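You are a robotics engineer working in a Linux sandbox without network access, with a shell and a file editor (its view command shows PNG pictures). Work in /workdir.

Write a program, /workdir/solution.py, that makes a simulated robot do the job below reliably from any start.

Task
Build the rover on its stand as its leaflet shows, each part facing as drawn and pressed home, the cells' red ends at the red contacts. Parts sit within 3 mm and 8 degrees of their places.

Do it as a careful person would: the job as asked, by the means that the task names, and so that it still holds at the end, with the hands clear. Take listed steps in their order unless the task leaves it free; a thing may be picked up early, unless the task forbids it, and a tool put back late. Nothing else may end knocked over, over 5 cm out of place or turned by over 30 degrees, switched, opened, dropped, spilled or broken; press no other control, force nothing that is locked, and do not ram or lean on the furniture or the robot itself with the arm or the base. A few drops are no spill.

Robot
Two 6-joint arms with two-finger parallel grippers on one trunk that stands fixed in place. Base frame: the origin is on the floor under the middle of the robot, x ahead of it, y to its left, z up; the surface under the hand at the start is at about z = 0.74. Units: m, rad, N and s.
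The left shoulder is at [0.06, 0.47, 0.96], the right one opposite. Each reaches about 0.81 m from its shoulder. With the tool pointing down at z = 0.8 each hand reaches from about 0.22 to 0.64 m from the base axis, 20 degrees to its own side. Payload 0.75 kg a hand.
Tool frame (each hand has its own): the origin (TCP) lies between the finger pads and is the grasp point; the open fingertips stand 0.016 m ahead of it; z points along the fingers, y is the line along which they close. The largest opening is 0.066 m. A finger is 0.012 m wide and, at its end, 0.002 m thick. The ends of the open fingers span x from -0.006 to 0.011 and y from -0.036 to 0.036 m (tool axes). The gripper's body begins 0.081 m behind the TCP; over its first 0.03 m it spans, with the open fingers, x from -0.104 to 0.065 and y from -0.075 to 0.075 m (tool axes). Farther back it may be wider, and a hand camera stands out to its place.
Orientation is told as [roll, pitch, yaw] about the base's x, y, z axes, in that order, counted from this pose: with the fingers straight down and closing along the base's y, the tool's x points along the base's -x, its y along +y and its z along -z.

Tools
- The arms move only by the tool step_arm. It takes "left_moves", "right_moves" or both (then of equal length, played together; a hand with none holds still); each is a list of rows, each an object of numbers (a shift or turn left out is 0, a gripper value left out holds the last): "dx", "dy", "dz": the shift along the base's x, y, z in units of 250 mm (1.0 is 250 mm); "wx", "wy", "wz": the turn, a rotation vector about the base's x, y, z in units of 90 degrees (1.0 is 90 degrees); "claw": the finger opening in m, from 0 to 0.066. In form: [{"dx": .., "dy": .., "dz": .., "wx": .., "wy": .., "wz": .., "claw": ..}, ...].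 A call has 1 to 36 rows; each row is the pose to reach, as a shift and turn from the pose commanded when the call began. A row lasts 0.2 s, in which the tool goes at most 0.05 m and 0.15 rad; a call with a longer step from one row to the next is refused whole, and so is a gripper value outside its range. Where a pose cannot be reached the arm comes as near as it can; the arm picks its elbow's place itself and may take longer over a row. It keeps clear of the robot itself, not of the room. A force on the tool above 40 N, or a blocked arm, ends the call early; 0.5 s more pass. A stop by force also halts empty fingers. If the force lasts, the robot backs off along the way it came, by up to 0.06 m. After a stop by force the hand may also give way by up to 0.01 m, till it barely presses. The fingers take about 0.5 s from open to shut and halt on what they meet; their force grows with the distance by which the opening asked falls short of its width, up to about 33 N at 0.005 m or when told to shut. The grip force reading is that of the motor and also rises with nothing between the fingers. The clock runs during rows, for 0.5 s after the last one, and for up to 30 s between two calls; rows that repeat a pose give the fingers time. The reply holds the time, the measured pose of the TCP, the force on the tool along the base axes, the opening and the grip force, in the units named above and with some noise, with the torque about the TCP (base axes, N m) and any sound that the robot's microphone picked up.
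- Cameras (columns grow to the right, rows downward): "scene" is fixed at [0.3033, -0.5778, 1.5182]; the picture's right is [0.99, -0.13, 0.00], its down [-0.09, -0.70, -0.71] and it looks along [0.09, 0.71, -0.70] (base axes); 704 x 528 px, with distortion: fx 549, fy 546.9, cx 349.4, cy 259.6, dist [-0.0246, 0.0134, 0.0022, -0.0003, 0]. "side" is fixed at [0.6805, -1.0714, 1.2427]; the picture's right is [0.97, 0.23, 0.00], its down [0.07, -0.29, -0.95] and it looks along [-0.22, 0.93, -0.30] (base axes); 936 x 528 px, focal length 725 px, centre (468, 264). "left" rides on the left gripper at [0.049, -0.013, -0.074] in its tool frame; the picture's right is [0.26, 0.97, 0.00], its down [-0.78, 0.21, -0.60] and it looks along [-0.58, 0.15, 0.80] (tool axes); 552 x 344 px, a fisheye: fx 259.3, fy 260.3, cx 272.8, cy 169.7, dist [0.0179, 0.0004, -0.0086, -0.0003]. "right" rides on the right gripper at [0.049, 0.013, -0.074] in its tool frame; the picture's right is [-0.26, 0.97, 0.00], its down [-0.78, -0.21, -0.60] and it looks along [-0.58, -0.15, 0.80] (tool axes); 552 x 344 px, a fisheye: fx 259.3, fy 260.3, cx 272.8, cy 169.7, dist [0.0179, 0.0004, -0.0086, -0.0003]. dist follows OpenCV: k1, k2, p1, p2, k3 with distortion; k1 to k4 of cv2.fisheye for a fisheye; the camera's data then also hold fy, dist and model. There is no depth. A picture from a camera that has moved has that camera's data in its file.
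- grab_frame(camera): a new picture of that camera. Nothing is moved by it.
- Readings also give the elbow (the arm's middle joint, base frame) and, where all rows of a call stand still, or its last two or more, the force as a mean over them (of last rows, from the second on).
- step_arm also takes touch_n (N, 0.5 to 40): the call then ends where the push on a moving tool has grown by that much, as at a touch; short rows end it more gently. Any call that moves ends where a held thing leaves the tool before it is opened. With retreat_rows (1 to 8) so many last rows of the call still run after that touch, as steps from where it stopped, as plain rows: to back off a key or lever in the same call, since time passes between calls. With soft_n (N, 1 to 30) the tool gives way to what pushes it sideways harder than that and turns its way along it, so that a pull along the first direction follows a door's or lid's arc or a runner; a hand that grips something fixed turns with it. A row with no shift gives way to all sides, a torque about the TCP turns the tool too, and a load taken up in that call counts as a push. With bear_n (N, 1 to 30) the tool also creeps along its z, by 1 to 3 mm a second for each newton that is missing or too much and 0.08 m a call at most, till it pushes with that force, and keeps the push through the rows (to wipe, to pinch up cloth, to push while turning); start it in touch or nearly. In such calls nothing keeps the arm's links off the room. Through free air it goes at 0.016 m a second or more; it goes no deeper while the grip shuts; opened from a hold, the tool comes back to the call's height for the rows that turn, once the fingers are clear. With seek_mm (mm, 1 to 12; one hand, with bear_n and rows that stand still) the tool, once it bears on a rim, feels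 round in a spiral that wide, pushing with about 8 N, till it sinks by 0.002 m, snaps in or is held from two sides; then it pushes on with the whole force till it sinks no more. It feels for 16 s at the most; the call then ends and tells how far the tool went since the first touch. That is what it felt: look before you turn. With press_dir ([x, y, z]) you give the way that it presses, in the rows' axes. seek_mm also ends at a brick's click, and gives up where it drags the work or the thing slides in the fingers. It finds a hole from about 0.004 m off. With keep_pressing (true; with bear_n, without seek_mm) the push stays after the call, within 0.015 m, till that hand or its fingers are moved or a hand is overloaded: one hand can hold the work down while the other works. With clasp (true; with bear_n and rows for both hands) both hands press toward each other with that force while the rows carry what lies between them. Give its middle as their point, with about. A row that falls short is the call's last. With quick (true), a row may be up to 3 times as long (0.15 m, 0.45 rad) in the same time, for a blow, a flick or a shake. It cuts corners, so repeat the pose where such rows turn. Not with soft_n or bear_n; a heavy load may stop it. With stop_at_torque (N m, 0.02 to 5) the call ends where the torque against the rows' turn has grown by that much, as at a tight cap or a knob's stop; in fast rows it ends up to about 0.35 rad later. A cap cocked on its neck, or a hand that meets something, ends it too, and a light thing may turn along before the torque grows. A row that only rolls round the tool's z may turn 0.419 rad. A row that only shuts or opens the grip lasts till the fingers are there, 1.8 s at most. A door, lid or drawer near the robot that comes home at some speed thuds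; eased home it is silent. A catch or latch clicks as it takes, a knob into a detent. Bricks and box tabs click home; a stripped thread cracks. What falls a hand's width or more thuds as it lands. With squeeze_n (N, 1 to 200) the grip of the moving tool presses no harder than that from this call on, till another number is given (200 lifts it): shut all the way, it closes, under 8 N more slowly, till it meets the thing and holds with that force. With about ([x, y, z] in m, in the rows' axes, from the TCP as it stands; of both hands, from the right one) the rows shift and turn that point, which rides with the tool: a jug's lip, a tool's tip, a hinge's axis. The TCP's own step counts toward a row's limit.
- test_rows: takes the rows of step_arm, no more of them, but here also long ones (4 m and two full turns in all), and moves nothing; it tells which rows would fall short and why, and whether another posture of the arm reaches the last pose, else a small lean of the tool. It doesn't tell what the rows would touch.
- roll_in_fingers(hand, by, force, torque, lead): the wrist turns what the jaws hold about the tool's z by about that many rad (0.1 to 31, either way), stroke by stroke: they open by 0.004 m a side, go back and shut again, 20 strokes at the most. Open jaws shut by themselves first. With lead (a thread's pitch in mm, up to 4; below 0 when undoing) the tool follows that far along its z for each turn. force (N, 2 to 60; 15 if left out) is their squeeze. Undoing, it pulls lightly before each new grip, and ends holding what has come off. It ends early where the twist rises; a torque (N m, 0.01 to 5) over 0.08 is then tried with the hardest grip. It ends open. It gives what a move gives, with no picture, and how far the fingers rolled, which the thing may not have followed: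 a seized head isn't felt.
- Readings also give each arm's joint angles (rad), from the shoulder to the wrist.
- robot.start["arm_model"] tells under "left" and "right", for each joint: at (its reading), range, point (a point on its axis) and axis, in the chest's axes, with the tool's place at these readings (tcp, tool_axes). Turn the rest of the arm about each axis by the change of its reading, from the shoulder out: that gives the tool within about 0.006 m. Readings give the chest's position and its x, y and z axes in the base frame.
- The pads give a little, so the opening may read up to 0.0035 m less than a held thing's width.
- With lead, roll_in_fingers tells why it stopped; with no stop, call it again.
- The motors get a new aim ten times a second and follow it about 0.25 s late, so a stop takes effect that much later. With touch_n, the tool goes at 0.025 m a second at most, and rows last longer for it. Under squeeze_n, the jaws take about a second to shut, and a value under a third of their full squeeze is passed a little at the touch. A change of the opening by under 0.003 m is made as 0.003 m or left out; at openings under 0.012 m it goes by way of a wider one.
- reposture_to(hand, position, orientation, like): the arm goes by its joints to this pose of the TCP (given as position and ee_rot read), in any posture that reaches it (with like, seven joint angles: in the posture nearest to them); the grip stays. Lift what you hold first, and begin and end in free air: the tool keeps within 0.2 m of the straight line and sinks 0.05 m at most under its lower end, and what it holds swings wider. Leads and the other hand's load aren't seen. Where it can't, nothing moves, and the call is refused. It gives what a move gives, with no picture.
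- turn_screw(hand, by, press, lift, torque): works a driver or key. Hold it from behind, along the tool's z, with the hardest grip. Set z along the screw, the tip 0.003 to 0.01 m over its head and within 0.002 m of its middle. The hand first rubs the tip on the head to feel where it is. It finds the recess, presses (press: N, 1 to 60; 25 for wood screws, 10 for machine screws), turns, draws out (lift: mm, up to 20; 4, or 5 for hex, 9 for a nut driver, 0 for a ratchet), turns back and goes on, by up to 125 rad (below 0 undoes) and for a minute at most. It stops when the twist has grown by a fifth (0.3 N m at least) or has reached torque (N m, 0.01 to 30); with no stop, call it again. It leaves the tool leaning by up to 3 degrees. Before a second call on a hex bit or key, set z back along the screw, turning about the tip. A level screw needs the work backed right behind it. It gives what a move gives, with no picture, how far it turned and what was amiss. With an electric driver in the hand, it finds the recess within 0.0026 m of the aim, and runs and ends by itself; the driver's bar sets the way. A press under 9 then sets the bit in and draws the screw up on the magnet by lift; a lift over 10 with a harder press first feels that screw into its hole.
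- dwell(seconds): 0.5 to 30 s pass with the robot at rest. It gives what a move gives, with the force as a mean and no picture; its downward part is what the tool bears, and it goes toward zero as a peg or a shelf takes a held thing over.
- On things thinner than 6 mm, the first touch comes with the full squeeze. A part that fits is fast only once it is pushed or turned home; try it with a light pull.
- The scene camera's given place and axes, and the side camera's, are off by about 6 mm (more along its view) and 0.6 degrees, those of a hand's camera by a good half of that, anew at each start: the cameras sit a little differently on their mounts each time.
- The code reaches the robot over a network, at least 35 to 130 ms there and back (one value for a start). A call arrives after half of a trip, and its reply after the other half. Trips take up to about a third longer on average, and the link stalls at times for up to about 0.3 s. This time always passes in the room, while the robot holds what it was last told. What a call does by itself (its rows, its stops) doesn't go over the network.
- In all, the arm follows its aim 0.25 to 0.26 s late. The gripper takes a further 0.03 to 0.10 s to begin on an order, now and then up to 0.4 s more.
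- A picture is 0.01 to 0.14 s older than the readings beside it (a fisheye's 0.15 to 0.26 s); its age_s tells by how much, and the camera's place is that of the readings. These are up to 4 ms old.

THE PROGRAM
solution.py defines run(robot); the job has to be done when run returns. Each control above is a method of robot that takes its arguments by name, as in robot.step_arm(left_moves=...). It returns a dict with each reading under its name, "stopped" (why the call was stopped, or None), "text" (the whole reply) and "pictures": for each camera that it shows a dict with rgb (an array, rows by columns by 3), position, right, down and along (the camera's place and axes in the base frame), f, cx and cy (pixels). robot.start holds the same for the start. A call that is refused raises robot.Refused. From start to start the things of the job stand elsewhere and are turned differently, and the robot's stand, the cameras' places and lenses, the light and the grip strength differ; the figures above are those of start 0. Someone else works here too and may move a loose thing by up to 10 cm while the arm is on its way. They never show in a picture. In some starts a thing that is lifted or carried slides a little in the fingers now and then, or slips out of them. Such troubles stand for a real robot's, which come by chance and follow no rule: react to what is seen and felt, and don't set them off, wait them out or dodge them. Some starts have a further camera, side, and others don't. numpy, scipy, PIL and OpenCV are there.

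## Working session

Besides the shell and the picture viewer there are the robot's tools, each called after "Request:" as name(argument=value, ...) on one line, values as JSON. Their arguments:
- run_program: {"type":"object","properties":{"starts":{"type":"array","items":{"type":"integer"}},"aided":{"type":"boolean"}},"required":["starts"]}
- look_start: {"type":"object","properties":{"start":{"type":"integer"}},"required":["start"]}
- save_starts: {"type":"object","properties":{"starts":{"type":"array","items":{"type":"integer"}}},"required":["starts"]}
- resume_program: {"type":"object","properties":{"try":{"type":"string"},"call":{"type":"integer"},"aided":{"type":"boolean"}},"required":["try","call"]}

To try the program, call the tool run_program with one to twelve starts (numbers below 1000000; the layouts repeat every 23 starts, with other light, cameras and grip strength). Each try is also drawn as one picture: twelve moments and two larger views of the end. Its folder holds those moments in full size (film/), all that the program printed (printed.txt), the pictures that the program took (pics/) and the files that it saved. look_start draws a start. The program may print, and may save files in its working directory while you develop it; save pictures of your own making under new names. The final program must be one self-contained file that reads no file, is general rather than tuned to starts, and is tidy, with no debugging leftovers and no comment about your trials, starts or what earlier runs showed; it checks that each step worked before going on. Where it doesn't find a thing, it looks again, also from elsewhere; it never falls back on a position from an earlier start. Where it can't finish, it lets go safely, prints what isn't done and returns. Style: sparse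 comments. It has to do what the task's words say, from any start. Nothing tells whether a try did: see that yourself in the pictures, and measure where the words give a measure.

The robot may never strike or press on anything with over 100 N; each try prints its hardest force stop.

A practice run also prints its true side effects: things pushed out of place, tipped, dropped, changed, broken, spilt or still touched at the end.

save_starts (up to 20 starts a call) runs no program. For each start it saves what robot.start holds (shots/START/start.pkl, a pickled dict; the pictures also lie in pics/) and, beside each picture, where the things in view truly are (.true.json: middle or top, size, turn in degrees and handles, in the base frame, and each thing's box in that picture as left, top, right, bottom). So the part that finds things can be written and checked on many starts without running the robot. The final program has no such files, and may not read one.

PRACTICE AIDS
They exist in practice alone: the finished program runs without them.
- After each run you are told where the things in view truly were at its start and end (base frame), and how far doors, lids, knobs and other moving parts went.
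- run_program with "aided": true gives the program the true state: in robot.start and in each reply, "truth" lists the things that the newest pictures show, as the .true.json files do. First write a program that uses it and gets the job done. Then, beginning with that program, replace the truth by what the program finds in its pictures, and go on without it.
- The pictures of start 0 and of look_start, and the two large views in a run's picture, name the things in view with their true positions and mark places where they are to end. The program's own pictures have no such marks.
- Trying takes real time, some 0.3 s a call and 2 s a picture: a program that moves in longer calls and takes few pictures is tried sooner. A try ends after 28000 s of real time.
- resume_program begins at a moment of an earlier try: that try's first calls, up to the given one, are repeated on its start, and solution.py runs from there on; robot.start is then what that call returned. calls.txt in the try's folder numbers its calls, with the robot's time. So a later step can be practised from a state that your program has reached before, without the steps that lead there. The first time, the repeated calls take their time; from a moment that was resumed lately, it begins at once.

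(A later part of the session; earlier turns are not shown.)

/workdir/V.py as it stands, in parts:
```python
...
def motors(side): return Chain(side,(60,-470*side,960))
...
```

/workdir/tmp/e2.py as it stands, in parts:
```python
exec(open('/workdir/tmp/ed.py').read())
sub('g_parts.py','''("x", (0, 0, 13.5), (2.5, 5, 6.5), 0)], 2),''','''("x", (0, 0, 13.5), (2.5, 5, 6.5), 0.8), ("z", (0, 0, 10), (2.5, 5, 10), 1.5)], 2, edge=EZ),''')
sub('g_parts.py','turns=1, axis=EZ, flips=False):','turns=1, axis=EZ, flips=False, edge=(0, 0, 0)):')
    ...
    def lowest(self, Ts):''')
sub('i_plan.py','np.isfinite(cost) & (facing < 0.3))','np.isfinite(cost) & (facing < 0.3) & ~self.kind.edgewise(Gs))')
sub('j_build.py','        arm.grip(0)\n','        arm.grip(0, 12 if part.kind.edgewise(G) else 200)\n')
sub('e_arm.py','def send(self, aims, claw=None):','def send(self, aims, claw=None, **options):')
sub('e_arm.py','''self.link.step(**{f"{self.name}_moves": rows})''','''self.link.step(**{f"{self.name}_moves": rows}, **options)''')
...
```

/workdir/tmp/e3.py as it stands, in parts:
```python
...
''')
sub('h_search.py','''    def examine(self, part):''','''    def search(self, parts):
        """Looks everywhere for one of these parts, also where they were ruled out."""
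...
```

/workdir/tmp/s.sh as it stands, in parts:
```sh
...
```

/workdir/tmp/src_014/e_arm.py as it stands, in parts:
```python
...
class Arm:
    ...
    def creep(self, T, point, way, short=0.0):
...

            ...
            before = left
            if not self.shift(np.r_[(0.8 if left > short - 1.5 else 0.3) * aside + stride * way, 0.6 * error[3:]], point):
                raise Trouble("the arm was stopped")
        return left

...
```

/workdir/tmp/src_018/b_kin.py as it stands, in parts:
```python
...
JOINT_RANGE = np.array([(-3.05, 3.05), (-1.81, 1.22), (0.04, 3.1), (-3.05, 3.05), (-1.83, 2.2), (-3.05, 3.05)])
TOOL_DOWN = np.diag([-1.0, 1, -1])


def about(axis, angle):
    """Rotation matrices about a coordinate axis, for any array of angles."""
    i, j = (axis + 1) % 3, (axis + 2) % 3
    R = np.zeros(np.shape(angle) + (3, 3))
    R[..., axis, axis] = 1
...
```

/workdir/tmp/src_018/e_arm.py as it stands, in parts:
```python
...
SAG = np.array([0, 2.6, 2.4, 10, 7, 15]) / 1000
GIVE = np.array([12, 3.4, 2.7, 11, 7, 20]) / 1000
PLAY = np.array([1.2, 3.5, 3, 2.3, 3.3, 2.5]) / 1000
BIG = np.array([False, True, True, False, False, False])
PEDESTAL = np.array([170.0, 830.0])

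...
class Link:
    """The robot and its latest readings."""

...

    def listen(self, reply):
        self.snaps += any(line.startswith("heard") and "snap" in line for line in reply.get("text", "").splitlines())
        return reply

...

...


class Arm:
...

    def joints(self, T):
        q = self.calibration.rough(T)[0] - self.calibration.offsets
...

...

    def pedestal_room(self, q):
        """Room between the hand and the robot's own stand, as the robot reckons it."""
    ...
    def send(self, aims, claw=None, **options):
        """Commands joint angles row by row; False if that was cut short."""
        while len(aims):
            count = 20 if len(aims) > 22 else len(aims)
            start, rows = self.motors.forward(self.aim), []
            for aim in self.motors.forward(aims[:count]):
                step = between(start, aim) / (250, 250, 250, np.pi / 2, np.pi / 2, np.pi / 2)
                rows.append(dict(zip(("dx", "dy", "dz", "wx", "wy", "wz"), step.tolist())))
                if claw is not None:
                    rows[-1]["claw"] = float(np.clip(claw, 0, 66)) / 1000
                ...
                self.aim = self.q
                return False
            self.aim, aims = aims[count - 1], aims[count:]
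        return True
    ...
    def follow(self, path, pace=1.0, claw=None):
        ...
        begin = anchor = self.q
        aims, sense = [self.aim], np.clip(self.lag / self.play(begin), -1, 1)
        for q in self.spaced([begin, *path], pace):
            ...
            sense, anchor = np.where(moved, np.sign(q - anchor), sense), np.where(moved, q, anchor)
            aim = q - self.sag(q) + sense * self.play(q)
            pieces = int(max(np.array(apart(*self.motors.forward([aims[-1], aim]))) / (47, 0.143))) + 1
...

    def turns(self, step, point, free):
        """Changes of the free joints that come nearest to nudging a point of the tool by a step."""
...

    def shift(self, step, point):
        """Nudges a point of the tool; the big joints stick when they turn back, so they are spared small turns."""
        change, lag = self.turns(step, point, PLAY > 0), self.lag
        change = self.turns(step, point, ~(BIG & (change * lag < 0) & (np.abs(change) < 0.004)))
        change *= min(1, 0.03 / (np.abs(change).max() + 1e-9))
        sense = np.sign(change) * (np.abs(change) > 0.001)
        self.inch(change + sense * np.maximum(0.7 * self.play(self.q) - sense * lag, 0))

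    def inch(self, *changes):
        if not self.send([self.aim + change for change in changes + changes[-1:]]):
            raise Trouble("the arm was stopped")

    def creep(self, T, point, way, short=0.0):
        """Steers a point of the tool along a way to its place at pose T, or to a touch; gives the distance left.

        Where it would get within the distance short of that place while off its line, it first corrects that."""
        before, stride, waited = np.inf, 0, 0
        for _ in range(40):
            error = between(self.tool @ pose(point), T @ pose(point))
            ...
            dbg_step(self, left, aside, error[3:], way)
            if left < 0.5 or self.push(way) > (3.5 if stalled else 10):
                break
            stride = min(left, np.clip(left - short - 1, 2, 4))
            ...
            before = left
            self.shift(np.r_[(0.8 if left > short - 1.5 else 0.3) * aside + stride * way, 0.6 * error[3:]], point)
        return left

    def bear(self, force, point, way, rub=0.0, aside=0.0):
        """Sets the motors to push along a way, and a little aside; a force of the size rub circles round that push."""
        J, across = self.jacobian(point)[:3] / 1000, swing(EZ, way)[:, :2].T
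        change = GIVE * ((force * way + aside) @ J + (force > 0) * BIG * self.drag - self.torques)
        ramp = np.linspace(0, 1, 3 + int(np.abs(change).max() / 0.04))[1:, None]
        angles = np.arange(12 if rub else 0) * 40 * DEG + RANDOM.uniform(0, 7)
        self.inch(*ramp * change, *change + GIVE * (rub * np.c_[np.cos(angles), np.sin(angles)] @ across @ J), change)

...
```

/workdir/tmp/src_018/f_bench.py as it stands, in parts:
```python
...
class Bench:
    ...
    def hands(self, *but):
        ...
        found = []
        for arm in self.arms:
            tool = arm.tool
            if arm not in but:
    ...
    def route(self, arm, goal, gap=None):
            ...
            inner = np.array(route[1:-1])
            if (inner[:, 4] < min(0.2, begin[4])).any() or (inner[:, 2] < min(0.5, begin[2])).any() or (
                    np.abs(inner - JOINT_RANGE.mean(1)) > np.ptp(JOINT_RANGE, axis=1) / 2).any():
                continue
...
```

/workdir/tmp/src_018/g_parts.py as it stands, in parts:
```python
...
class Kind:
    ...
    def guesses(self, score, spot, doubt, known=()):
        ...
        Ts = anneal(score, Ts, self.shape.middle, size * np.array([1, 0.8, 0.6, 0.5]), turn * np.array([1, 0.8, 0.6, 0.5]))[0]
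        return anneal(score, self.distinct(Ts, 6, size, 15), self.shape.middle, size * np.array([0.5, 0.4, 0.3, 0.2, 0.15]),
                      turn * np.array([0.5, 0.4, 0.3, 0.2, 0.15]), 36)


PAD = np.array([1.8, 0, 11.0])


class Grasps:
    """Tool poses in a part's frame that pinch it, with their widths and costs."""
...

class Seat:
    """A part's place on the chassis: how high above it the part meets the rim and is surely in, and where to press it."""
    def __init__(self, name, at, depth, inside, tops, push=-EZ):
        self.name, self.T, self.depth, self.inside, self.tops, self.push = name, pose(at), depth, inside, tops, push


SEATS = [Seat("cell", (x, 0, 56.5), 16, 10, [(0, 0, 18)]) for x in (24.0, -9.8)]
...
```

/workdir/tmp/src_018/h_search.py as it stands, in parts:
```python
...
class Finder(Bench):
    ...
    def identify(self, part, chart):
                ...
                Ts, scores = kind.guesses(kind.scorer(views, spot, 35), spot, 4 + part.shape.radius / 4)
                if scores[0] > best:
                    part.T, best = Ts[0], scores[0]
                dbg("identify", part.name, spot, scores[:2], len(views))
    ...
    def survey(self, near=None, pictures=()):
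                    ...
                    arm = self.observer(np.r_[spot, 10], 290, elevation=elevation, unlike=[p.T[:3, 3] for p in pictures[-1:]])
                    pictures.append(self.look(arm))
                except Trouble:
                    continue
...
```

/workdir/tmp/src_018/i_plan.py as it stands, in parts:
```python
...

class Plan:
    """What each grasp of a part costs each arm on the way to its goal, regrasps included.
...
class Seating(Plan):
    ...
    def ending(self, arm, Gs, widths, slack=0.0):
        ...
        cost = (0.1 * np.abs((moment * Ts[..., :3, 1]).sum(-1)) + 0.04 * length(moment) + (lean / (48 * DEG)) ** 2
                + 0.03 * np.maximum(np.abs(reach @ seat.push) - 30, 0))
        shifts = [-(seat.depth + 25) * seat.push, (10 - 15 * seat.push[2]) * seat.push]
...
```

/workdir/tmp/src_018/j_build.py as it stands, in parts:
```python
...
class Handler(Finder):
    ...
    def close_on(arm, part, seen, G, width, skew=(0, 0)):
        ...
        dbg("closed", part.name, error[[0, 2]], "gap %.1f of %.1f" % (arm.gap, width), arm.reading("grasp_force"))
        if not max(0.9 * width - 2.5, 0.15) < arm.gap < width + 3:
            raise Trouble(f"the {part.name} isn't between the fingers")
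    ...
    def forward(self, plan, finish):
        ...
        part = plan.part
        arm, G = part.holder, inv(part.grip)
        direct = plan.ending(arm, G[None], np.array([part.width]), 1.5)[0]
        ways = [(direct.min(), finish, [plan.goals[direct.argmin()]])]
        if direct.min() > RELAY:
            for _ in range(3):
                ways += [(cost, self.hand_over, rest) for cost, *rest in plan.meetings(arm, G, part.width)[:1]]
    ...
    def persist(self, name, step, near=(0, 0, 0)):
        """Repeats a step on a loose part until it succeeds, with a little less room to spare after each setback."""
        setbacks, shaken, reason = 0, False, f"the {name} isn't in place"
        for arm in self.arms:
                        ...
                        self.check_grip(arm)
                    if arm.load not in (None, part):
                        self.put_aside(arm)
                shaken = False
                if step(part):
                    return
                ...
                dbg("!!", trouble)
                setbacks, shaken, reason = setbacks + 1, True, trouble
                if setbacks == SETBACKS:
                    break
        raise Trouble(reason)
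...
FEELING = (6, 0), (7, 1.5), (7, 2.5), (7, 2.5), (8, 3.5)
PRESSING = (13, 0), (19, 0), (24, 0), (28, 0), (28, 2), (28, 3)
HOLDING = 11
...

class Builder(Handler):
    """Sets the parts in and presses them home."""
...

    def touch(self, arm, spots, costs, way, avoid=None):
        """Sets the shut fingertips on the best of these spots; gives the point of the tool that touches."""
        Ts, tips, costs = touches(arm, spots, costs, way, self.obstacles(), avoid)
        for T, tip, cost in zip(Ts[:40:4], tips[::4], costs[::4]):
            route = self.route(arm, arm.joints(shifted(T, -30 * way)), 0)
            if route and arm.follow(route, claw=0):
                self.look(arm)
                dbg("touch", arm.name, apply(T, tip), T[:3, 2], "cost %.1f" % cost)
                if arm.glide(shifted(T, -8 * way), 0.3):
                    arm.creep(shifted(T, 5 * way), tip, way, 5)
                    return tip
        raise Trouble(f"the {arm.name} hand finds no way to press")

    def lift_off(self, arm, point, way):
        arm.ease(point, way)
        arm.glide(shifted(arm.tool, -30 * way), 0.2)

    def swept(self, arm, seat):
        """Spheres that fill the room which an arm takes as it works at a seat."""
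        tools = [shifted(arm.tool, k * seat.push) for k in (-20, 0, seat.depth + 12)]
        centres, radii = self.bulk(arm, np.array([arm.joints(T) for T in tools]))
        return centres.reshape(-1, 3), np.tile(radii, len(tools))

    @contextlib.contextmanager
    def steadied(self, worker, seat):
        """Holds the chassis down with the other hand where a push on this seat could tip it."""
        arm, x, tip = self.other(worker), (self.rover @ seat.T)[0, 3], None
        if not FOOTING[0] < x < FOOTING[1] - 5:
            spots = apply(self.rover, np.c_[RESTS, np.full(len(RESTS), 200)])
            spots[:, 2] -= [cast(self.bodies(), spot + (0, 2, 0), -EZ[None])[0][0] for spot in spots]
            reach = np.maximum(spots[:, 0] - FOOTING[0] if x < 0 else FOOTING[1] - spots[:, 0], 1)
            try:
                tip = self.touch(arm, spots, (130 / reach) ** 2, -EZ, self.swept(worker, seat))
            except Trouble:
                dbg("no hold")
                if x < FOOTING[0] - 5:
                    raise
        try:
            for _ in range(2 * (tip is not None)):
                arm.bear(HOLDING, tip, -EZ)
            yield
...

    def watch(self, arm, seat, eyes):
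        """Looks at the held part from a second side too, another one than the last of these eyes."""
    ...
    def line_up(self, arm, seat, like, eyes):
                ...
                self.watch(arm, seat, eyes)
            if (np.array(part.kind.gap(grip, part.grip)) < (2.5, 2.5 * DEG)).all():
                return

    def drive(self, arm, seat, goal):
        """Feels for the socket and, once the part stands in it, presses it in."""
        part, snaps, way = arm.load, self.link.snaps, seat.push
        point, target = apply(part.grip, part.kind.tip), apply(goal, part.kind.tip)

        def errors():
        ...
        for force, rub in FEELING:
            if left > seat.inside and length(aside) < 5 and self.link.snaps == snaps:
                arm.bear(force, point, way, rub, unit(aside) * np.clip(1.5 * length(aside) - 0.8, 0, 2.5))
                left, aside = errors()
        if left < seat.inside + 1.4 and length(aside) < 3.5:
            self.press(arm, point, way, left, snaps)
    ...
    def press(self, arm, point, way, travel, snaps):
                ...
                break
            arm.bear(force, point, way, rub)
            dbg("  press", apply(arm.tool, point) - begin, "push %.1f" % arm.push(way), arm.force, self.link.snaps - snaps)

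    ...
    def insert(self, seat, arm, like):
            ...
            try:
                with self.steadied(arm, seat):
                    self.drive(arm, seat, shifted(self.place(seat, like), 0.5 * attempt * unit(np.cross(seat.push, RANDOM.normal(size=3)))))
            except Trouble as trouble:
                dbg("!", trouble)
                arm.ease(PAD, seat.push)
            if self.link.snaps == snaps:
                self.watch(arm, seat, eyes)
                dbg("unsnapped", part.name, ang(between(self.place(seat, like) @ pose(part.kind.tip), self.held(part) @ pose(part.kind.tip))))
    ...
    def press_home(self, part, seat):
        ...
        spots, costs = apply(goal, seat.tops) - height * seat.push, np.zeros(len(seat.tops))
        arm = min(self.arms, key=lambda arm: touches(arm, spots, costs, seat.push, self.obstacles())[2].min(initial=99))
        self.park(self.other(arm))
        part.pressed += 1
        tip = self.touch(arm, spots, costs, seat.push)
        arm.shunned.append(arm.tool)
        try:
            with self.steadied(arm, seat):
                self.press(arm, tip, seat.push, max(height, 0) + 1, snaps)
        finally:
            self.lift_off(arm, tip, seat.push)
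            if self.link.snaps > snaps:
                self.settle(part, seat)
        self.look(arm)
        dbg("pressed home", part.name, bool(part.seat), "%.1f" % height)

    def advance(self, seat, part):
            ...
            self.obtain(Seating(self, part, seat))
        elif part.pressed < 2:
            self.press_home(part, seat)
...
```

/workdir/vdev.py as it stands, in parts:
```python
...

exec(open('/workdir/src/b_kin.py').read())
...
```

```bash
cd /workdir; grep -h "  ~" runs/01[4-8]_*/dbg.txt | sed -E 's/^ *[0-9]+ c[0-9]+ p[0-9]+ +~ //; s/[0-9]+(\.[0-9]+)?/N/g' | cut -c1-210 | sort | uniq -c | sort -rn | head -20; tmp/s.sh 018_start22 "wheel|press|feel|~|!" 150 | awk '$1>1150' | head -70
```

```text
    304 None heard: snap
     22 None left hand out of reach, approached as far as the arm can: row N (row N: joint N at its end (N is at the shoulder); short by N m and N rad)
     12 stopped in row N (right hand): the arm was blocked; the commanded pose is now the measured one heard: snap | stopped in row N (right hand): the arm was blocked; the commanded pose is now the measured one
      9 stopped in row N (right hand): the force on the tool passed its limit at N N (the readings are from after the stop); the commanded pose is now the measured one stopped in row N (right hand): the force on the to
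      5 stopped in row N (right hand): the arm was blocked; the commanded pose is now the measured one stopped in row N (right hand): the arm was blocked; the commanded pose is now the measured one
      4 stopped in row N (left hand): the held thing left the tool; the commanded pose is now the measured one heard: thud | stopped in row N (left hand): the held thing left the tool; the commanded pose is now the mea
      4 stopped in row N (left hand): the arm was blocked; the commanded pose is now the measured one stopped in row N (left hand): the arm was blocked; the commanded pose is now the measured one
      4 stopped in row N (left hand): the arm was blocked; the commanded pose is now the measured one heard: snap | stopped in row N (left hand): the arm was blocked; the commanded pose is now the measured one
      3 stopped in row N (left hand): the held thing left the tool; the commanded pose is now the measured one stopped in row N (left hand): the held thing left the tool; the commanded pose is now the measured one
      3 stopped in row N (left hand): the force on the tool passed its limit at N N (the readings are from after the stop); the commanded pose is now the measured one stopped in row N (left hand): the force on the tool
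      2 stopped in row N (right hand): the arm was blocked (hand on something outside); the commanded pose is now the measured one heard: snap | stopped in row N (right hand): the arm was blocked (hand on something out
      2 None heard: thud
      1 stopped in row N (right hand): the held thing left the tool; the commanded pose is now the measured one heard: thud, thud | stopped in row N (right hand): the held thing left the tool; the commanded pose is now
      1 stopped in row N (right hand): the arm was blocked (hand on something outside); the commanded pose is now the measured one stopped in row N (right hand): the arm was blocked (hand on something outside); the com
      1 stopped in row N (right hand): it sank and bears again, or is held from two sides; the commanded pose is now the measured one the right tool went since the first touch: [-N, N, -N] | stopped in row N (right han
      1 stopped in row N (right hand): it sank and bears again, or is held from two sides; the commanded pose is now the measured one the right tool went since the first touch: [-N, -N, N] | stopped in row N (right han
      1 stopped in row N (right hand): it sank and bears again, or is held from two sides; the commanded pose is now the measured one the right tool went since the first touch: [-N, -N, -N] | stopped in row N (right ha
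      1 stopped in row N (left hand): the force on the tool passed its limit at N N (the readings are from after the stop); the commanded pose is now the measured one heard: pop | stopped in row N (left hand): the forc
      1 stopped in row N (left hand): the arm was blocked (hand on something outside); the commanded pose is now the measured one heard: snap | stopped in row N (left hand): the arm was blocked (hand on something outsi
      1 None right hand out of reach, approached as far as the arm can: row N (row N: the arm can't take that pose from this posture; short by N m and N rad)
1197 c790 p174 feel [ 1.2 -1.9 11. ] push 4.2 [-0.3 0.4 5.2]
1198 c791 p174 feel [ 1.2 -1.9 10.9] push 6.3 [-1.7 0.6 7.3]
1202 c792 p174 feel [-1.5 0.6 3. ] push -2.5 [ 4.1 -1.4 -1.5]
1203 c793 p174 press [ 0.1 -0.1 -2.1] push 10.9 [-1.5 -0.4 11.9] 0
1203 c794 p174 ~ None heard: snap
1204 c794 p174 press [ 0.4 -0.3 -3.1] push 18.0 [ 1.3 -2.2 19. ] 1
1222 c805 p179 examine wheel [1.2] [] (1.85, 0.01)
1222 c805 p179 lies wheel 229.5 0.2 0
1222 c805 p179 pick wheel left cost 7.3 (0, 0) 20.0 [ 0. -0. -1.] [ 0. 0. 21.] sunk -0.9 
1240 c817 p180 closed wheel [-0.3 0.6] gap 19.4 of 20.0 33.9
1242 c819 p181 grip wheel 0.97 gap 19.4 [-0.4 -0. -0.7 -0.8 -1.4 0.5] 
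1242 c819 p181 next wheel left [('finish', inf), ('hand_over', 7.8)]
1255 c823 p182 grip wheel 0.82 gap 19.4 [ 0.3 0.1 -0.1 0.1 -0.8 -0.2] 
1268 c833 p183 closed wheel [-1. 0.1] gap 53.2 of 55.4 32.8
1278 c838 p184 grip wheel 1.95 gap 53.2 [-0.4 0. 0.1 -0. 0. -0.1] 
1278 c838 p184 next wheel right [('finish', 0.5)]
1286 c841 p185 grip wheel 1.76 gap 53.2 [-0. -0. 0.1 -0.5 0.2 1.1] 
1292 c845 p187 watch wheel 1.61 gap 53.2 [ 0.3 -0.2 -0.5 -0.4 0.1 1.1] 
1292 c845 p187 peck wheel 0
1297 c850 p187 feel [ 1. -10.3 -0.3] push 4.4 [-5.4 -4.9 1.9]
1299 c851 p187 feel [-0.8 -6.5 0.4] push 1.0 [ 2.1 -1.5 0.7]
1300 c852 p187 press [-0.3 3.6 1.5] push 5.1 [ 6.2 -5.6 1. ] 0
1302 c853 p187 press [0.1 4.8 2. ] push 14.2 [ 3.1 -14.7 -0.3] 0
1302 c854 p187 ~ stopped in row 3 (right hand): the arm was blocked; the commanded pose is now the measured one stopped in row 3 (right hand): the arm
1303 c854 p187 ! the arm was stopped
1307 c857 p189 watch wheel 1.22 gap 53.2 [ 0. 0.2 -0. 0.6 0.7 0.2] 
1307 c857 p189 unsnapped wheel [-0.8 -2.2 1.1 -0.7 -0.4 -0.5]
1311 c862 p192 after wheel False 2 1.35 [-0.2 -1.3 -0.5] 1.6 w [7.1 4.9] rss 599
1325 c867 p194 examine wheel [1.5 1.4 1.2] [] (1.98, 0.01)
1325 c867 p194 lies wheel 1.9 1.0 0
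1338 c877 p195 press [-0.2 0.1 0.2] push 10.9 [ -0.6 -12.3 1. ] 0
1339 c878 p195 press [0.2 1. 0.8] push 14.3 [ 1. -15.7 0.7] 0
1339 c879 p195 ~ stopped in row 4 (right hand): the arm was blocked; the commanded pose is now the measured one heard: snap | stopped in row 4 (right 
1342 c880 p195 !! the arm was stopped
1352 c885 p197 examine wheel [1.3] [] (1.65, 0.01)
1352 c885 p197 lies wheel 274.7 0.6 0
1352 c885 p197 pick wheel left cost 8.1 (0, 0) 55.4 [-0.7 0.7 -0. ] [0. 0. 0.] sunk -0.2 
1366 c896 p198 closed wheel [ 0.6 -0.2] gap 53.6 of 55.4 33.0
1368 c898 p199 grip wheel 1.39 gap 53.6 [-0. 0. -0.3 0.6 -0.6 0.3] 
1368 c898 p199 next wheel left [('finish', inf), ('hand_over', 9.0), ('set_down', 7.5)]
1378 c901 p200 grip wheel 1.23 gap 53.6 [ 0. -0. -0.2 0.6 0.1 0.5] 
1394 c911 p202 examine wheel [2.] [] (1.58, 0.02)
1394 c911 p202 lies wheel 221.9 89.7 0
1398 c912 p202 pick wheel right cost 2.4 (0, 0) 55.4 [-0.7 -0.7 0.2] [-0. 0. 0.] sunk 0.7 
1415 c923 p203 closed wheel [-1. 0.8] gap 54.7 of 55.4 32.6
1417 c925 p204 grip wheel 1.15 gap 54.7 [-0.2 -0. -0.2 -0.3 -0.3 0.3] 
1417 c925 p204 next wheel right [('finish', 1.3)]
1432 c929 p205 grip wheel 1.33 gap 54.7 [ 0. 0. -0.1 0.2 -0.1 0.3] 
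1438 c933 p207 watch wheel 0.76 gap 54.7 [ 0.5 0.2 -0.9 -0.2 0.3 -0.4] 
1438 c933 p207 peck wheel 0
1441 c935 p207 feel [ 2.6 -19.9 1. ] push 5.9 [-7.2 -7.9 5. ]
1442 c936 p207 feel [ 2.5 -20.1 1. ] push 5.3 [ 1.7 -7.3 1.6]
1446 c937 p207 feel [ 2.1 -20.1 1.1] push 4.6 [-0.9 -6.6 1.2]
1450 c938 p207 feel [ 2.1 -20.2 0.9] push 7.6 [-0.5 -9.6 1.6]
1454 c939 p207 feel [ 2. -20.2 0.9] push 6.9 [ 2. -8.9 1.1]
1457 c940 p207 feel [ 1.9 -20.1 0.7] push 5.5 [ 2.1 -7.5 2.9]
1462 c944 p209 watch wheel 0.85 gap 54.7 [-0.3 -0. 0.1 0. 1.1 -0.6] 
1462 c944 p209 unsnapped wheel [ 2.1 -20.1 0.5 0.9 -0.2 0.7]
1468 c949 p211 watch wheel 0.78 gap 54.7 [ 0.3 0. -0.2 -0.2 -0.5 0.2] 
1468 c949 p211 peck wheel 1
1471 c951 p211 feel [ 3.7 -20.5 0.7] push 4.3 [-3.5 -6.4 4.2]
1473 c952 p211 feel [ 3.8 -20.3 0.6] push 5.1 [ 0.5 -7.2 1.8]
1476 c953 p211 feel [ 3.3 -20.3 0.4] push 6.6 [ 3.1 -8.7 3.9]
1480 c954 p211 feel [ 2.8 -20.2 0.6] push 5.9 [-1.3 -8. 0.9]
1484 c955 p211 feel [ 1.7 -20.2 0.9] push 6.8 [ 1.4 -8.9 -1.9]
1488 c956 p211 feel [ 1.7 -20.3 0.7] push 6.5 [-0.6 -8.6 2.6]
1492 c960 p213 watch wheel 0.82 gap 54.7 [-0.2 0. -0. 0.2 1. -0.1] 
1492 c960 p213 unsnapped wheel [ 0.6 -20.2 -0.2 0.9 0.2 0.8]
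1499 c965 p215 watch wheel 0.77 gap 54.7 [-0.1 -0. 0.4 -0.4 -0.5 -0.1] 
1499 c965 p215 peck wheel 2
```

```bash
cd /workdir; for r in runs/01[678]_*; do echo -n "$(basename $r): "; awk '/ slid /{v=$5; if(v>0.6||v<-0.6){s+=v}} /peck scanner 0/{printf "scanner@%.1f ",s} /peck mast 0/{printf "mast@%.1f ",s} END{printf "end %.1f\n",s}' $r/dbg.txt; done; for r in 016_start7 018_start13; do tmp/s.sh $r . 130 | grep -A14 "no hold" | head -16; done
```

```text
016_start1: scanner@-0.7 end -0.7
016_start10: end 0.0
016_start11: scanner@-1.0 mast@-0.2 end -0.2
016_start12: scanner@0.0 mast@1.4 end -0.3
016_start14: end 0.0
016_start17: mast@0.4 end -0.2
016_start2: scanner@0.0 mast@0.0 end -0.8
016_start22: scanner@0.0 mast@0.0 end 1.6
016_start3: scanner@-1.1 end -1.1
016_start5: scanner@0.0 mast@0.0 end 0.2
016_start7: scanner@0.0 mast@0.0 end 0.0
016_start9: scanner@-1.0 mast@1.0 end 0.3
017_start1: end 0.0
017_start11: end 0.0
017_start14: end 0.0
017_start17: end 0.0
017_start2: end 0.0
017_start22: end 0.0
017_start7: end 0.0
018_start1: scanner@0.3 mast@1.8 end 1.7
018_start12: scanner@-0.7 mast@-0.7 end -0.7
018_start13: scanner@-0.9 end -2.2
018_start17: scanner@-0.7 mast@-0.7 end -1.2
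018_start2: scanner@0.0 mast@0.0 end -0.9
018_start22: scanner@0.0 mast@0.0 end 0.0
018_start3: scanner@0.7 mast@0.7 end 0.2
018_start9: scanner@-1.7 mast@-1.7 end -0.5
1644 c1095 p242 no hold
1669 c1119 p242 feel [1.5 0.1 0.5] push 10.1 [ 0.6 0.8 11.2]
1669 c1119 p242 press [0. 0. 0.] push 10.1 [ 0.6 0.8 11.2] 0
1670 c1120 p242 press [ 0.1 0. -0.1] push 15.6 [ 0.6 0. 16.7] 0
1670 c1121 p242 ~ None heard: snap
1671 c1121 p242 press [-0.4 -0.2 -1. ] push 19.3 [ 0. -0.9 20.4] 1
1674 c1123 p242 eased [-0.7 -0.2 -0.8] push 1.2 [-0.4 -1.6 2.3]
1677 c1126 p243 slid -0.1
1677 c1128 p245 after scanner True 2 0.51 [ 0.2 -0.1 -0.2] 0.3 w [5.1 5.9]
1688 c1133 p247 examine bumper [1.8 1.4 1.4] [1.39] (3.08, 0.05)
1688 c1133 p247 pick bumper right cost 0.3 (0, 0) 12.0 [ 0. -0. -1.] [ 0. 0. 14.] sunk 1.7 
1703 c1144 p248 closed bumper [2.2 1. ] gap 10.8 of 12.0 33.0
1705 c1146 p249 grip bumper 1.00 gap 10.8 [-2.3 0.5 -0.4 0.4 4.6 0.9] 
1705 c1146 p249 next bumper right [('insert', 1.1)]
1708 c1148 p250 grip bumper 1.00 gap 10.8 [ 0. -0. -0.2 0.9 0.3 0.2] 
 936 c575 p136 no hold
 944 c582 p136 feel [1.3 0.7 1. ] push 6.9 [-0.9 0.3 7.7]
 945 c583 p136 press [-0.2 0.2 -0.2] push 9.1 [-1. -3.1 9.9] 0
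 945 c584 p136 ~ None heard: snap
 947 c584 p136 press [-0.4 0.1 -1.5] push 18.8 [ 0.5 2.1 19.6] 1
 952 c589 p138 slid -1.0
 952 c590 p139 after scanner True 1 0.61 [ 0.6 0.2 -0.2] 0.5 w [5.2] rss 608
 963 c595 p141 examine bumper [1.9 1.5 1.4] [1.47] (3.91, 0.04)
 963 c595 p141 lies bumper 357.3 95.4 0
 963 c595 p141 pick bumper left cost 8.4 (0, 0) 12.0 [-1. 0.3 0. ] [ 3. -38. 14.] sunk 1.8 
 980 c607 p142 closed bumper [-0.3 0.8] gap 12.0 of 12.0 32.7
 982 c609 p143 grip bumper 0.91 gap 12.0 [ 0. 0.1 0.6 -2. -1.8 0.1] 
 982 c609 p143 next bumper left [('finish', inf), ('hand_over', 8.6)]
 989 c612 p144 grip bumper 0.89 gap 12.0 [-0.2 0.1 0.4 0.3 -0.8 0. ] 
1003 c623 p145 closed bumper [0.3 0.1] gap 10.9 of 12.0 33.3
```

```bash
cd /workdir; for r in runs/018_*; do echo "== $r"; grep -B3 "out of reach" $r/dbg.txt | cut -c1-200 | head -8; done; tmp/s.sh 018_start12 . 150 | awk '$1>1400' | grep -v "examine\|identify" | head -50
```

```text
== runs/018_start1
== runs/018_start12
== runs/018_start13
== runs/018_start17
== runs/018_start2
== runs/018_start22
== runs/018_start3
== runs/018_start9
1405 c891 p205 feel [-0. 1. 5.4] push 3.8 [-0.4 -0.1 4. ]
1406 c892 p205 feel [0.2 0.4 4.5] push 1.7 [ 1.8 -0.2 1.9]
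1408 c893 p205 press [ 0.1 0.1 -3.3] push 10.4 [-0.6 -0.1 10.6] 0
1409 c894 p205 press [ 0.1 0.2 -3.6] push 17.7 [-1.5 1.2 17.9] 0
1410 c895 p205 press [ 0.1 0.2 -4.5] push 22.8 [ 2.3 -1.6 23. ] 0
1410 c896 p205 ~ None heard: snap
1412 c896 p205 press [ 0.1 0.2 -4.6] push 28.0 [ 1.7 -2. 28.2] 1
1422 c903 p206 slid -0.1
1422 c905 p208 after bumper True 2 1.11 [0.2 0.4 0.8] 2.3 w [6.6 7.2] rss 458
1438 c912 p211 lies range sensor 277.7 134.8 0
1443 c913 p211 pick range sensor left cost 22.0 (24, 18) 45.0 [-0.5 0. 0.9] [ 1.8 0. 18.4] sunk 1.2 
1462 c927 p212 closed range sensor [-0.7 0.1] gap 0.0 of 45.0 25.2
1467 c929 p212 !! the range sensor isn't between the fingers
1476 c933 p214 lies range sensor 298.2 167.7 0
1481 c934 p214 pick range sensor right cost 15.9 (24, 18) 10.0 [-0.7 0. 0.7] [1.7 0. 3.7] sunk 0.2 
1496 c945 p215 closed range sensor [-1.3 0.6] gap 0.0 of 10.0 25.3
1500 c947 p215 !! the range sensor isn't between the fingers
1509 c951 p217 lies range sensor 295.4 173.8 0
1509 c951 p217 rake range sensor [ 171.6 -123.6 6.9] [(None, 25.0), ('mast', 16.9)]
1517 c955 p219 pick mast right cost 16.6 (0, 0) 34.0 [-0.9 0. -0.5] [ 5.9 0. 93. ] sunk 0.2 
1538 c969 p220 closed mast [ 0.3 -0.1] gap 32.8 of 34.0 32.9
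1539 c971 p221 grip mast 0.59 gap 32.8 [ 1. -0.5 1. 0.4 0.7 0. ] 
1539 c971 p221 next mast right [('stroke', 15.6), ('hand_over', 24.6), ('set_down', 21.3)]
1548 c974 p222 grip mast 0.71 gap 32.8 [ 0.7 -0.5 1.7 1. 1.5 -0.1] 
1560 c985 p222 stroke mast right [-18.1 -67.6 0. ] height -1.8
1584 c995 p224 rake range sensor [ 157.3 -189.2 7.1] [(None, 25.0), ('mast', 0.0)]
1584 c995 p224 next mast right [('stroke', 8.5), ('set_down', 13.5)]
1601 c1000 p225 grip mast 0.74 gap 32.8 [ 0.4 0.2 1.1 -0.1 0.7 -0.1] 
1611 c1009 p225 stroke mast right [ 25.9 -96.6 0. ] height -1.3
1644 c1021 p228 grip mast 0.51 gap 32.8 [-1. 0.4 -0.7 -1.2 -1. 0.2] 
1671 c1036 p231 lies range sensor 380.1 117.0 0
1671 c1036 p231 pick range sensor right cost 16.2 (-15, 0) 45.0 [-0.9 0. -0.5] [ 0. 0. 21.5] sunk 0.3 
1689 c1048 p232 closed range sensor [-0.8 -0. ] gap 47.3 of 45.0 32.9
1690 c1050 p233 grip range sensor 1.34 gap 47.3 [ -0.9 -5.4 -0.2 5.7 -2.2 -13.1] 
1690 c1050 p233 next range sensor right [('finish', inf), ('hand_over', 19.5), ('set_down', 13.2)]
1703 c1054 p234 grip range sensor 1.48 gap 47.3 [ 0.1 -0.1 -0.2 0.2 1.4 -0.2] 
1718 c1065 p236 lies range sensor 296.8 100.3 0
1721 c1066 p236 pick range sensor left cost 3.3 (0, 0) 45.0 [-0.5 0. -0.9] [ 1.8 0. 24.6] sunk 0.6 
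1738 c1078 p237 closed range sensor [ 0.1 -0.2] gap 43.8 of 45.0 33.1
1740 c1080 p238 grip range sensor 0.83 gap 43.8 [-0.8 0.4 -0.6 -0.8 -1.9 -0.5] 
1740 c1080 p238 next range sensor left [('finish', 0.7)]
1749 c1083 p239 grip range sensor 0.90 gap 43.8 [-0.1 0.1 -0.2 -0.1 -0.2 -0.2] 
1754 c1085 p239 eyes 214.3768783032935 54.4844285883958
1754 c1087 p241 watch range sensor 0.57 gap 43.8 [ 0.2 -0.2 -0.6 0. -0. 0.3] 
1754 c1087 p241 peck range sensor 0
1754 c1087 p241 no hold
1754 c1087 p241 ! the right hand finds no way to press
1760 c1088 p241 eyes 171.25947183093166 79.53250553456964
1760 c1090 p243 watch range sensor 0.54 gap 43.8 [ 0.8 -0. 1.1 -0.1 2.4 -0.6] 
1760 c1090 p243 unsnapped range sensor [-2.3 -0.5 19.8 0.3 2.9 0.2]
```

```bash
cd /workdir; cat > tmp/e19.py <<'E'
import sys; sys.path.insert(0,'/workdir/tmp')
from ed import *
A='e_arm.py'
sub(A,'GIVE = np.array([12,','GIVE = np.array([14,')
sub(A,'PEDESTAL = np.array([170.0, 830.0])','LEAST_BEND = 0.4\nPEDESTAL = np.array([170.0, 830.0])')
sub(A,'''        self.snaps += any(line.startswith("heard") and "snap" in line for line in reply.get("text", "").splitlines())
''','''        sounds = "".join(line for line in reply.get("text", "").splitlines() if line.startswith("heard"))
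        self.snaps += ("snap" in sounds) - ("pop" in sounds)
''')
sub(A,'"""The robot and its latest readings."""','"""The robot, its latest readings and how many parts were heard to snap home and not to pop off."""')
cut(A,'    def joints(self, T):','    def pedestal_room','''    def jacobian(self, q, point):
        q = q + self.calibration.offsets
        return lever(self.chain.forward(q)[:3, :3] @ point) @ self.chain.jacobian(q)

    def turns(self, q, step, point, free=PLAY > 0):
        """Changes of the free joints that come nearest to nudging a point of the tool, with the elbow kept bent."""
        weights, change = np.array([1, 1, 1, 30, 30, 30.0]), np.zeros(6)
        J = weights[:, None] * self.jacobian(q, point)
        change[free] = np.linalg.lstsq(J[:, free], weights * step, rcond=None)[0]
        if change[2] < min(LEAST_BEND - q[2], 0):
            change, free = np.eye(6)[2] * min(LEAST_BEND - q[2], 0), free & (np.arange(6) != 2)
            change[free] = np.linalg.lstsq(J[:, free], weights * step - J @ change, rcond=None)[0]
        return change

    def joints(self, T):
        """Joint readings for a tool pose; at the end of its reach the tool leans instead."""
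        q = self.calibration.rough(T)[0] - self.calibration.offsets
        q += max(LEAST_BEND - q[2], 0) * np.array([0, -0.5, 1, 0, 0, 0])
        for _ in range(4):
            change = self.turns(q, between(self.calibration.predict(q)[0] @ pose(PAD), T @ pose(PAD)), PAD)
            q += change * min(1, 0.1 / (np.abs(change).max() + 1e-9))
        return q

    def reaches(self, T):
        q = self.joints(T)
        return apart(self.calibration.predict(q)[0], T)[1] < 2 * DEG and within_range(q)

''')
cut(A,'        """Commands joint angles row by row','            start, rows = self.motors','''        """Commands joint angles row by row; False if that was cut short."""
        fine = []
        for a, b in zip([self.aim, *aims], aims):
            pieces = int(max(np.array(apart(*self.motors.forward([a, b]))) / (47, 0.143))) + 1
            fine += list(np.linspace(a, b, pieces + 1)[1:])
        while fine:
            count = 20 if len(fine) > 22 else len(fine)
''')
sub(A,'self.motors.forward(aims[:count])','self.motors.forward(fine[:count])')
sub(A,'self.aim, aims = aims[count - 1], aims[count:]','self.aim, fine = fine[count - 1], fine[count:]')
sub(A,'aims, sense = [self.aim], np.clip','aims, sense = [], np.clip')
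cut(A,'            aim = q - self.sag(q) + sense * self.play(q)','            return False\n        # A lag','''            aims.append(q - self.sag(q) + sense * self.play(q))
        if not self.send(aims + aims[-1:], claw):
''')
cut(A,'    def turns(self, step, point, free):','    def creep(','''    def shift(self, step, point):
        """Nudges a point of the tool; the big joints stick when they turn back, so they are spared small turns."""
        q, lag = self.q, self.lag
        change = self.turns(q, step, point)
        change = self.turns(q, step, point, ~(BIG & (change * lag < 0) & (np.abs(change) < 0.004)))
        change *= min(1, 0.03 / (np.abs(change).max() + 1e-9))
        sense = np.sign(change) * (np.abs(change) > 0.001)
        return self.inch(change + sense * np.maximum(0.7 * self.play(q) - sense * lag, 0))

    def inch(self, *changes):
        """Changes the aim; False after a stop, unless that was only for the lag which a firm push brings."""
        if self.send([self.aim + change for change in changes + changes[-1:]]):
            return True
        reason = self.link.reply["stopped"] or ""
        self.send([self.q - self.sag(self.q)] * 2)
        return "blocked" in reason

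''')
sub(A,'''            if left < 0.5 or self.push(way) > (3.5 if stalled else 10):
''','''            if left < 0.5 or self.push(way) > (3.5 if stalled else 10) or length(self.force - self.idle) > 22:
''')
sub(A,'''            self.shift(np.r_[(0.8 if left > short - 1.5 else 0.3) * aside + stride * way, 0.6 * error[3:]], point)
''','''            if not self.shift(np.r_[(0.8 if left > short - 1.5 else 0.3) * aside + stride * way, 0.6 * error[3:]], point):
                break
''')
sub(A,'self.jacobian(point)[:3] / 1000','self.jacobian(self.q, point)[:3] / 1000')
sub(A,'''        ramp = np.linspace(0, 1, 3 + int(np.abs(change).max() / 0.04))[1:, None]
''','')
sub(A,'self.inch(*ramp * change, *change + GIVE','return self.inch(0.65 * change, change, *change + GIVE')
K='b_kin.py'
sub(K,'TOOL_DOWN = np.diag([-1.0, 1, -1])\n','''TOOL_DOWN = np.diag([-1.0, 1, -1])
PAD = np.array([1.8, 0, 11.0])


def within_range(q):
    return ((q > JOINT_RANGE[:, 0]) & (q < JOINT_RANGE[:, 1])).all()
''')
G='g_parts.py'
sub(G,'PAD = np.array([1.8, 0, 11.0])\n\n\n','')
F='f_bench.py'
sub(F,''' < min(0.5, begin[2])).any() or (
                    np.abs(inner - JOINT_RANGE.mean(1)) > np.ptp(JOINT_RANGE, axis=1) / 2).any():''',''' < min(0.5, begin[2], goal[2])).any() or not within_range(inner):''')
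sub(G,'''        return anneal(score, self.distinct(Ts, 6, size, 15), self.shape.middle, size * np.array([0.5, 0.4, 0.3, 0.2, 0.15]),
                      turn * np.array([0.5, 0.4, 0.3, 0.2, 0.15]), 36)
''','''        R = Ts[0, :3, :3] @ np.concatenate([about(axis, np.arange(1, 18) * 20 * DEG) for axis in range(3)])
        turned = self.laid(R, apply(Ts[0], self.shape.middle), max(self.lowest(Ts[0]), 0))
        Ts = np.concatenate([self.distinct(Ts, 5, size, 15), self.distinct(turned[np.argsort(-score(turned, size))], 4, size, 15)])
        scale = np.array([0.5, 0.4, 0.3, 0.2, 0.15])
        return anneal(score, Ts, self.shape.middle, size * scale, turn * scale, 36)
''')
sub(G,'''        self.name, self.T, self.depth, self.inside, self.tops, self.push = name, pose(at), depth, inside, tops, push
''','''        self.name, self.T, self.depth, self.inside, self.tops, self.push = name, pose(at), depth, inside, tops, push
        self.overhangs = at[0] < STAND_END
''')
sub(G,'class Seat:','''# A push beyond the end of the stand tips the chassis, unless a fingertip holds it down on one of the rests.
STAND_END, RESTS = -65.7, np.array([(74, 0), (42.6, 7), (42.6, -7)])


class Seat:''')
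H='h_search.py'
sub(H,'''                if scores[0] > best:
''','''                scores *= 1 if len(views) > 1 else 0.8
                if scores[0] > best:
''')
I='i_plan.py'
sub(I,'class Plan:','''def unsteadiness(helper, seat):
    """What it costs that the arm which is to hold the chassis down stands far from the rests."""
    return seat.overhangs * np.clip((length(RESTS - helper.chain.shoulder[:2]).min() - 690) / 5, 0, 7)


class Plan:''')
sub(I,'''                + 0.03 * np.maximum(np.abs(reach @ seat.push) - 30, 0))''','''                + 0.03 * np.maximum(np.abs(reach @ seat.push) - 30, 0) + unsteadiness(self.bench.other(arm), seat))''')
J='j_build.py'
sub(J,'''        if not max(0.9 * width - 2.5, 0.15) < arm.gap < width + 3:''','''        if not max(0.9 * width - 2.5, 0.15) < arm.gap < width + 3.5:''')
sub(J,'''        arm, G = part.holder, inv(part.grip)
''','''        arm, G = part.holder, inv(part.grip)
        if arm.gap > part.width + 0.6 + self.leeway:
            self.put_aside(arm)
            raise Trouble(f"the {part.name} sat askew in the fingers")
''')
cut(J,'        setbacks, shaken, reason = 0, False','        for arm in self.arms:\n            arm.shunned','''        setbacks, fumbles, shaken, reason = 0, 0, False, f"the {name} isn't in place"
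''')
sub(J,'''                    if arm.load not in (None, part):
                        self.put_aside(arm)
                shaken = False
''','''                    if arm.load and (arm.load is not part or fumbles > 1):
                        self.put_aside(arm)
                fumbles, shaken = fumbles if part.holder else 0, False
''')
sub(J,'''                setbacks, shaken, reason = setbacks + 1, True, trouble
                if setbacks == SETBACKS:
''','''                setbacks, fumbles, shaken, reason = setbacks + 1, fumbles + 1, True, trouble
                if part.seat:
                    return
                if setbacks == SETBACKS:
''')
cut(J,'PRESSING = ','class Builder','''PRESSING = (13, 0), (19, 0), (24, 0), (28, 0), (28, 2), (31, 0), (30, 3)
HOLDING, SLIT = 11, 1.0


''')
cut(J,'    def touch(self','    def swept','''    def touch(self, arm, spots, costs, way, avoid=None):
        """Sets the fingertips on the best of these spots; gives the point of the tool that touches."""
        Ts, tips, costs = touches(arm, spots, costs, way, self.obstacles(), avoid)
        for T, tip, cost in zip(Ts[:40:4], tips[::4], costs[::4]):
            route = self.route(arm, arm.joints(shifted(T, -30 * way)), SLIT)
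            if route and arm.follow(route, claw=SLIT):
                self.look(arm)
                dbg("touch", arm.name, apply(T, tip), T[:3, 2], "cost %.1f" % cost, "gap %.1f" % arm.gap)
                if arm.glide(shifted(T, -8 * way), 0.3):
                    arm.creep(shifted(T, 5 * way), tip, way, 5)
                    return tip
        raise Trouble(f"the {arm.name} hand finds no way to press")

    @staticmethod
    def lift_off(arm, point, way):
        """Takes the fingertips off again, opening them a little where they cling."""
        arm.ease(point, way)
        begin = arm.tool
        for claw in (None, 5):
            arm.glide(shifted(begin, -12 * unit(way + begin[:3, 2])), 0.15, claw)
            dbg("  lift", arm.name, "%.1f" % apart(begin, arm.tool)[0], "gap %.1f" % arm.gap)
            if apart(begin, arm.tool)[0] > 6:
                break
        arm.glide(shifted(arm.tool, -20 * way), 0.2)

''')
cut(J,'    @contextlib.contextmanager','    def watch','''    @contextlib.contextmanager
    def steadied(self, worker, seat):
        """Holds the chassis down with the other hand where a push could tip it; tells whether a push is safe."""
        arm, tip = self.other(worker), None
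        if seat.overhangs:
            spots = apply(self.rover, np.c_[RESTS, np.full(len(RESTS), 200)])
            spots[:, 2] -= [cast(self.bodies(), spot + (0, 2, 0), -EZ[None])[0][0] for spot in spots]
            with contextlib.suppress(Trouble):
                tip = self.touch(arm, spots, (130 / (spots[:, 0] - STAND_END)) ** 2, -EZ, self.swept(worker, seat))
                for _ in range(2):
                    arm.bear(HOLDING, tip, -EZ)
            dbg("hold" if tip is not None else "no hold")
        yield tip is not None or not seat.overhangs
        if tip is not None:
            self.lift_off(arm, tip, -EZ)

''')
sub(J,'''            if (np.array(part.kind.gap(grip, part.grip)) < (2.5, 2.5 * DEG)).all():
                return

    def drive(self, arm, seat, goal):
        """Feels for the socket and, once the part stands in it, presses it in."""''','''            if (np.array(part.kind.gap(grip, part.grip)) < (2.5, 2.5 * DEG)).all():
                break
        if not arm.reaches(self.place(seat, like, -2) @ inv(part.grip)):
            arm.shunned.append(arm.tool)
            raise Trouble(f"the {part.name} doesn't reach its seat as it is held")

    def drive(self, arm, seat, goal, firmly):
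        """Feels for the socket and, once the part stands in it, presses it in."""''')
sub(J,'''            if left > seat.inside and length(aside) < 5 and self.link.snaps == snaps:
                arm.bear(force, point, way, rub, unit(aside) * np.clip(1.5 * length(aside) - 0.8, 0, 2.5))
                left, aside = errors()
        if left < seat.inside + 1.4 and length(aside) < 3.5:''','''            if left < seat.inside or length(aside) > 5 or self.link.snaps > snaps:
                break
            firmly &= arm.bear(force, point, way, rub, unit(aside) * np.clip(1.5 * length(aside) - 0.8, 0, 2.5))
            left, aside = errors()
        if firmly and left < seat.inside + 1.4 and length(aside) < 3.5:''')
sub(J,'''            arm.bear(force, point, way, rub)
            dbg("  press",''','''            if not arm.bear(force, point, way, rub):
                break
            dbg("  press",''')
cut(J,'            try:\n                with self.steadied(arm, seat):\n                    self.drive','            if self.link.snaps == snaps:\n                self.watch','''            astray = 0.5 * attempt * unit(np.cross(seat.push, RANDOM.normal(size=3)))
            with self.steadied(arm, seat) as safe:
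                self.drive(arm, seat, shifted(self.place(seat, like), astray), safe)
''')
sub(J,'            if self.link.snaps == snaps:\n                self.watch','            if self.link.snaps <= snaps:\n                self.watch')
cut(J,'        arm = min(self.arms, key=lambda arm: touches','        self.look(arm)\n        dbg("pressed home"','''        arm = min(self.arms, key=lambda arm: touches(arm, spots, costs, seat.push, self.obstacles())[2].min(initial=99)
                  + unsteadiness(self.other(arm), seat))
        self.park(self.other(arm))
        tip = self.touch(arm, spots, costs, seat.push)
        arm.shunned.append(arm.tool)
        with self.steadied(arm, seat) as safe:
            if safe:
                self.press(arm, tip, seat.push, max(height, 0) + 1, snaps)
                part.pressed += 1
            arm.ease(tip, seat.push)
        self.lift_off(arm, tip, seat.push)
        if self.link.snaps > snaps:
            self.settle(part, seat)
''')
sub(J,'elif part.pressed < 2:','elif part.pressed < 3:')
E
python tmp/e19.py && python build.py t_dev.py && grep -n "PAD" src/a_geom.py src/c_models.py src/d_vis.py | head; grep -n "^def \|^class " src/a_geom.py; cat tmp/dry.py
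```

```text
2772 lines
19:def length(v):
23:def unit(v):
28:def rot(vector):
32:def rotvec(R):
36:def pose(p=(0, 0, 0), R=None):
44:def inv(T):
48:def apply(T, points):
52:def shifted(T, by):
56:def nudged(T, step):
61:def between(A, B):
66:def lever(reach):
71:def apart(A, B):
76:def swing(a, b):
87:def rectangle(hx, hy, corner=0.0):
95:def circle(r):
101:def loft(rings, at, axis):
106:def box(colour, at, half, span, wall=0.0, corner=0.0, axis="z"):
113:def rod(colour, at, profile, bore=0.0, axis="z"):
120:def hull(points):
131:class Shape:
216:def cast(bodies, origin, rays):
234:def clearance(bodies, centres, radii, most=30.0):
255:def sphere_gap(centres, radii, others, sizes):
exec(open('/workdir/V.py').read())
np.set_printoptions(precision=1)
QUIET=("lies",'  feel','  press','  eased','grip','watch','closed','peck','slid','after','steady')
B=None
def dbg(*a):
    if not str(a[0]).startswith(QUIET): print('%4.0f'%(B.link.reply['t'] if B else 0),*a)
def dbg_after(*a): pass
class Kin:
    """Rows are followed exactly; the world is an oracle."""
    def __init__(s,b): s.b=b; s.cmd={a.name:a.motors.forward(a.aim) for a in b.arms}; s.r=dict(b.link.reply); s.r['t']=0; s.snap=False; s.want=None
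    def step_arm(s,**k):
        r=s.r=dict(s.r); r['stopped']=None; r['text']='heard: snap'*s.snap; s.snap=False
        for a in s.b.arms:
            h=a.name
            if h+'_moves' in k:
                rows=k[h+'_moves']; assert len(rows)<=36; T0=P=s.cmd[h]; r['t']+=.6+.2*len(rows)
                for w in rows:
                    T=nudged(T0,row_step(w)); d=apart(P,T); assert d[0]<50 and d[1]<.15,d; P=T
                s.cmd[h]=T; qa=a.motors.solve(T)[0]; q=a.q; goal=qa+a.sag(qa+a.sag(qa)); pl=.8*a.play(goal); q=np.clip(q,goal-pl,goal+pl); T=a.motors.forward(q)
                if (qa>JOINT_RANGE[:,1]).any() or (qa<JOINT_RANGE[:,0]).any(): print('LIMIT',h,qa)
                r[h+'_position']=T[:3,3]/1000; r[h+'_ee_rot']=Rotation.from_matrix(T[:3,:3]@TOOL_DOWN).as_euler('xyz'); r[h+"_ft_force"]=r[h+"_torque"]=np.zeros(3)
                if 'claw' in rows[-1]: r[h+'_finger_gap']=rows[-1]['claw'] or (s.want or 0)/1000
        return r
class Seen: sighted=True
class Dry(Builder):
    def look(s,arm,*but): s.jolted=False; return Seen
    def examine(s,part): pass
    @staticmethod
    def match(part,T,*a): return T,1.0
    def close_on(s,arm,part,seen,G,width,skew=(0,0)):
        s.link.robot.want=width-.8; g=Builder.close_on(arm,part,seen,G,width,skew); s.link.robot.want=None; return g
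    def press(s,arm,*a): s.link.robot.snap=True; arm.grip(None)
def bench_at(run,i=18):
    L,b=bench_from(run,i,Dry)
    for a in b.arms: b.link.reply[a.name+"_ft_force"]=b.link.reply[a.name+"_torque"]=np.zeros(3); a.tare()
    b.link.robot=Kin(b); b.link.reply=b.link.robot.r; return b
if __name__=='__main__':
    B=bench_at(sys.argv[1],int(sys.argv[2]) if len(sys.argv)>2 else 18); t=time.time()
    for seat in SEATS:
        if not any(p.seat is seat for p in B.parts):
            try: B.fill(seat)
            except Trouble as e: print('GAVE UP',e); B.finish()
    print('cpu',time.time()-t,'t',B.link.reply['t'])
```

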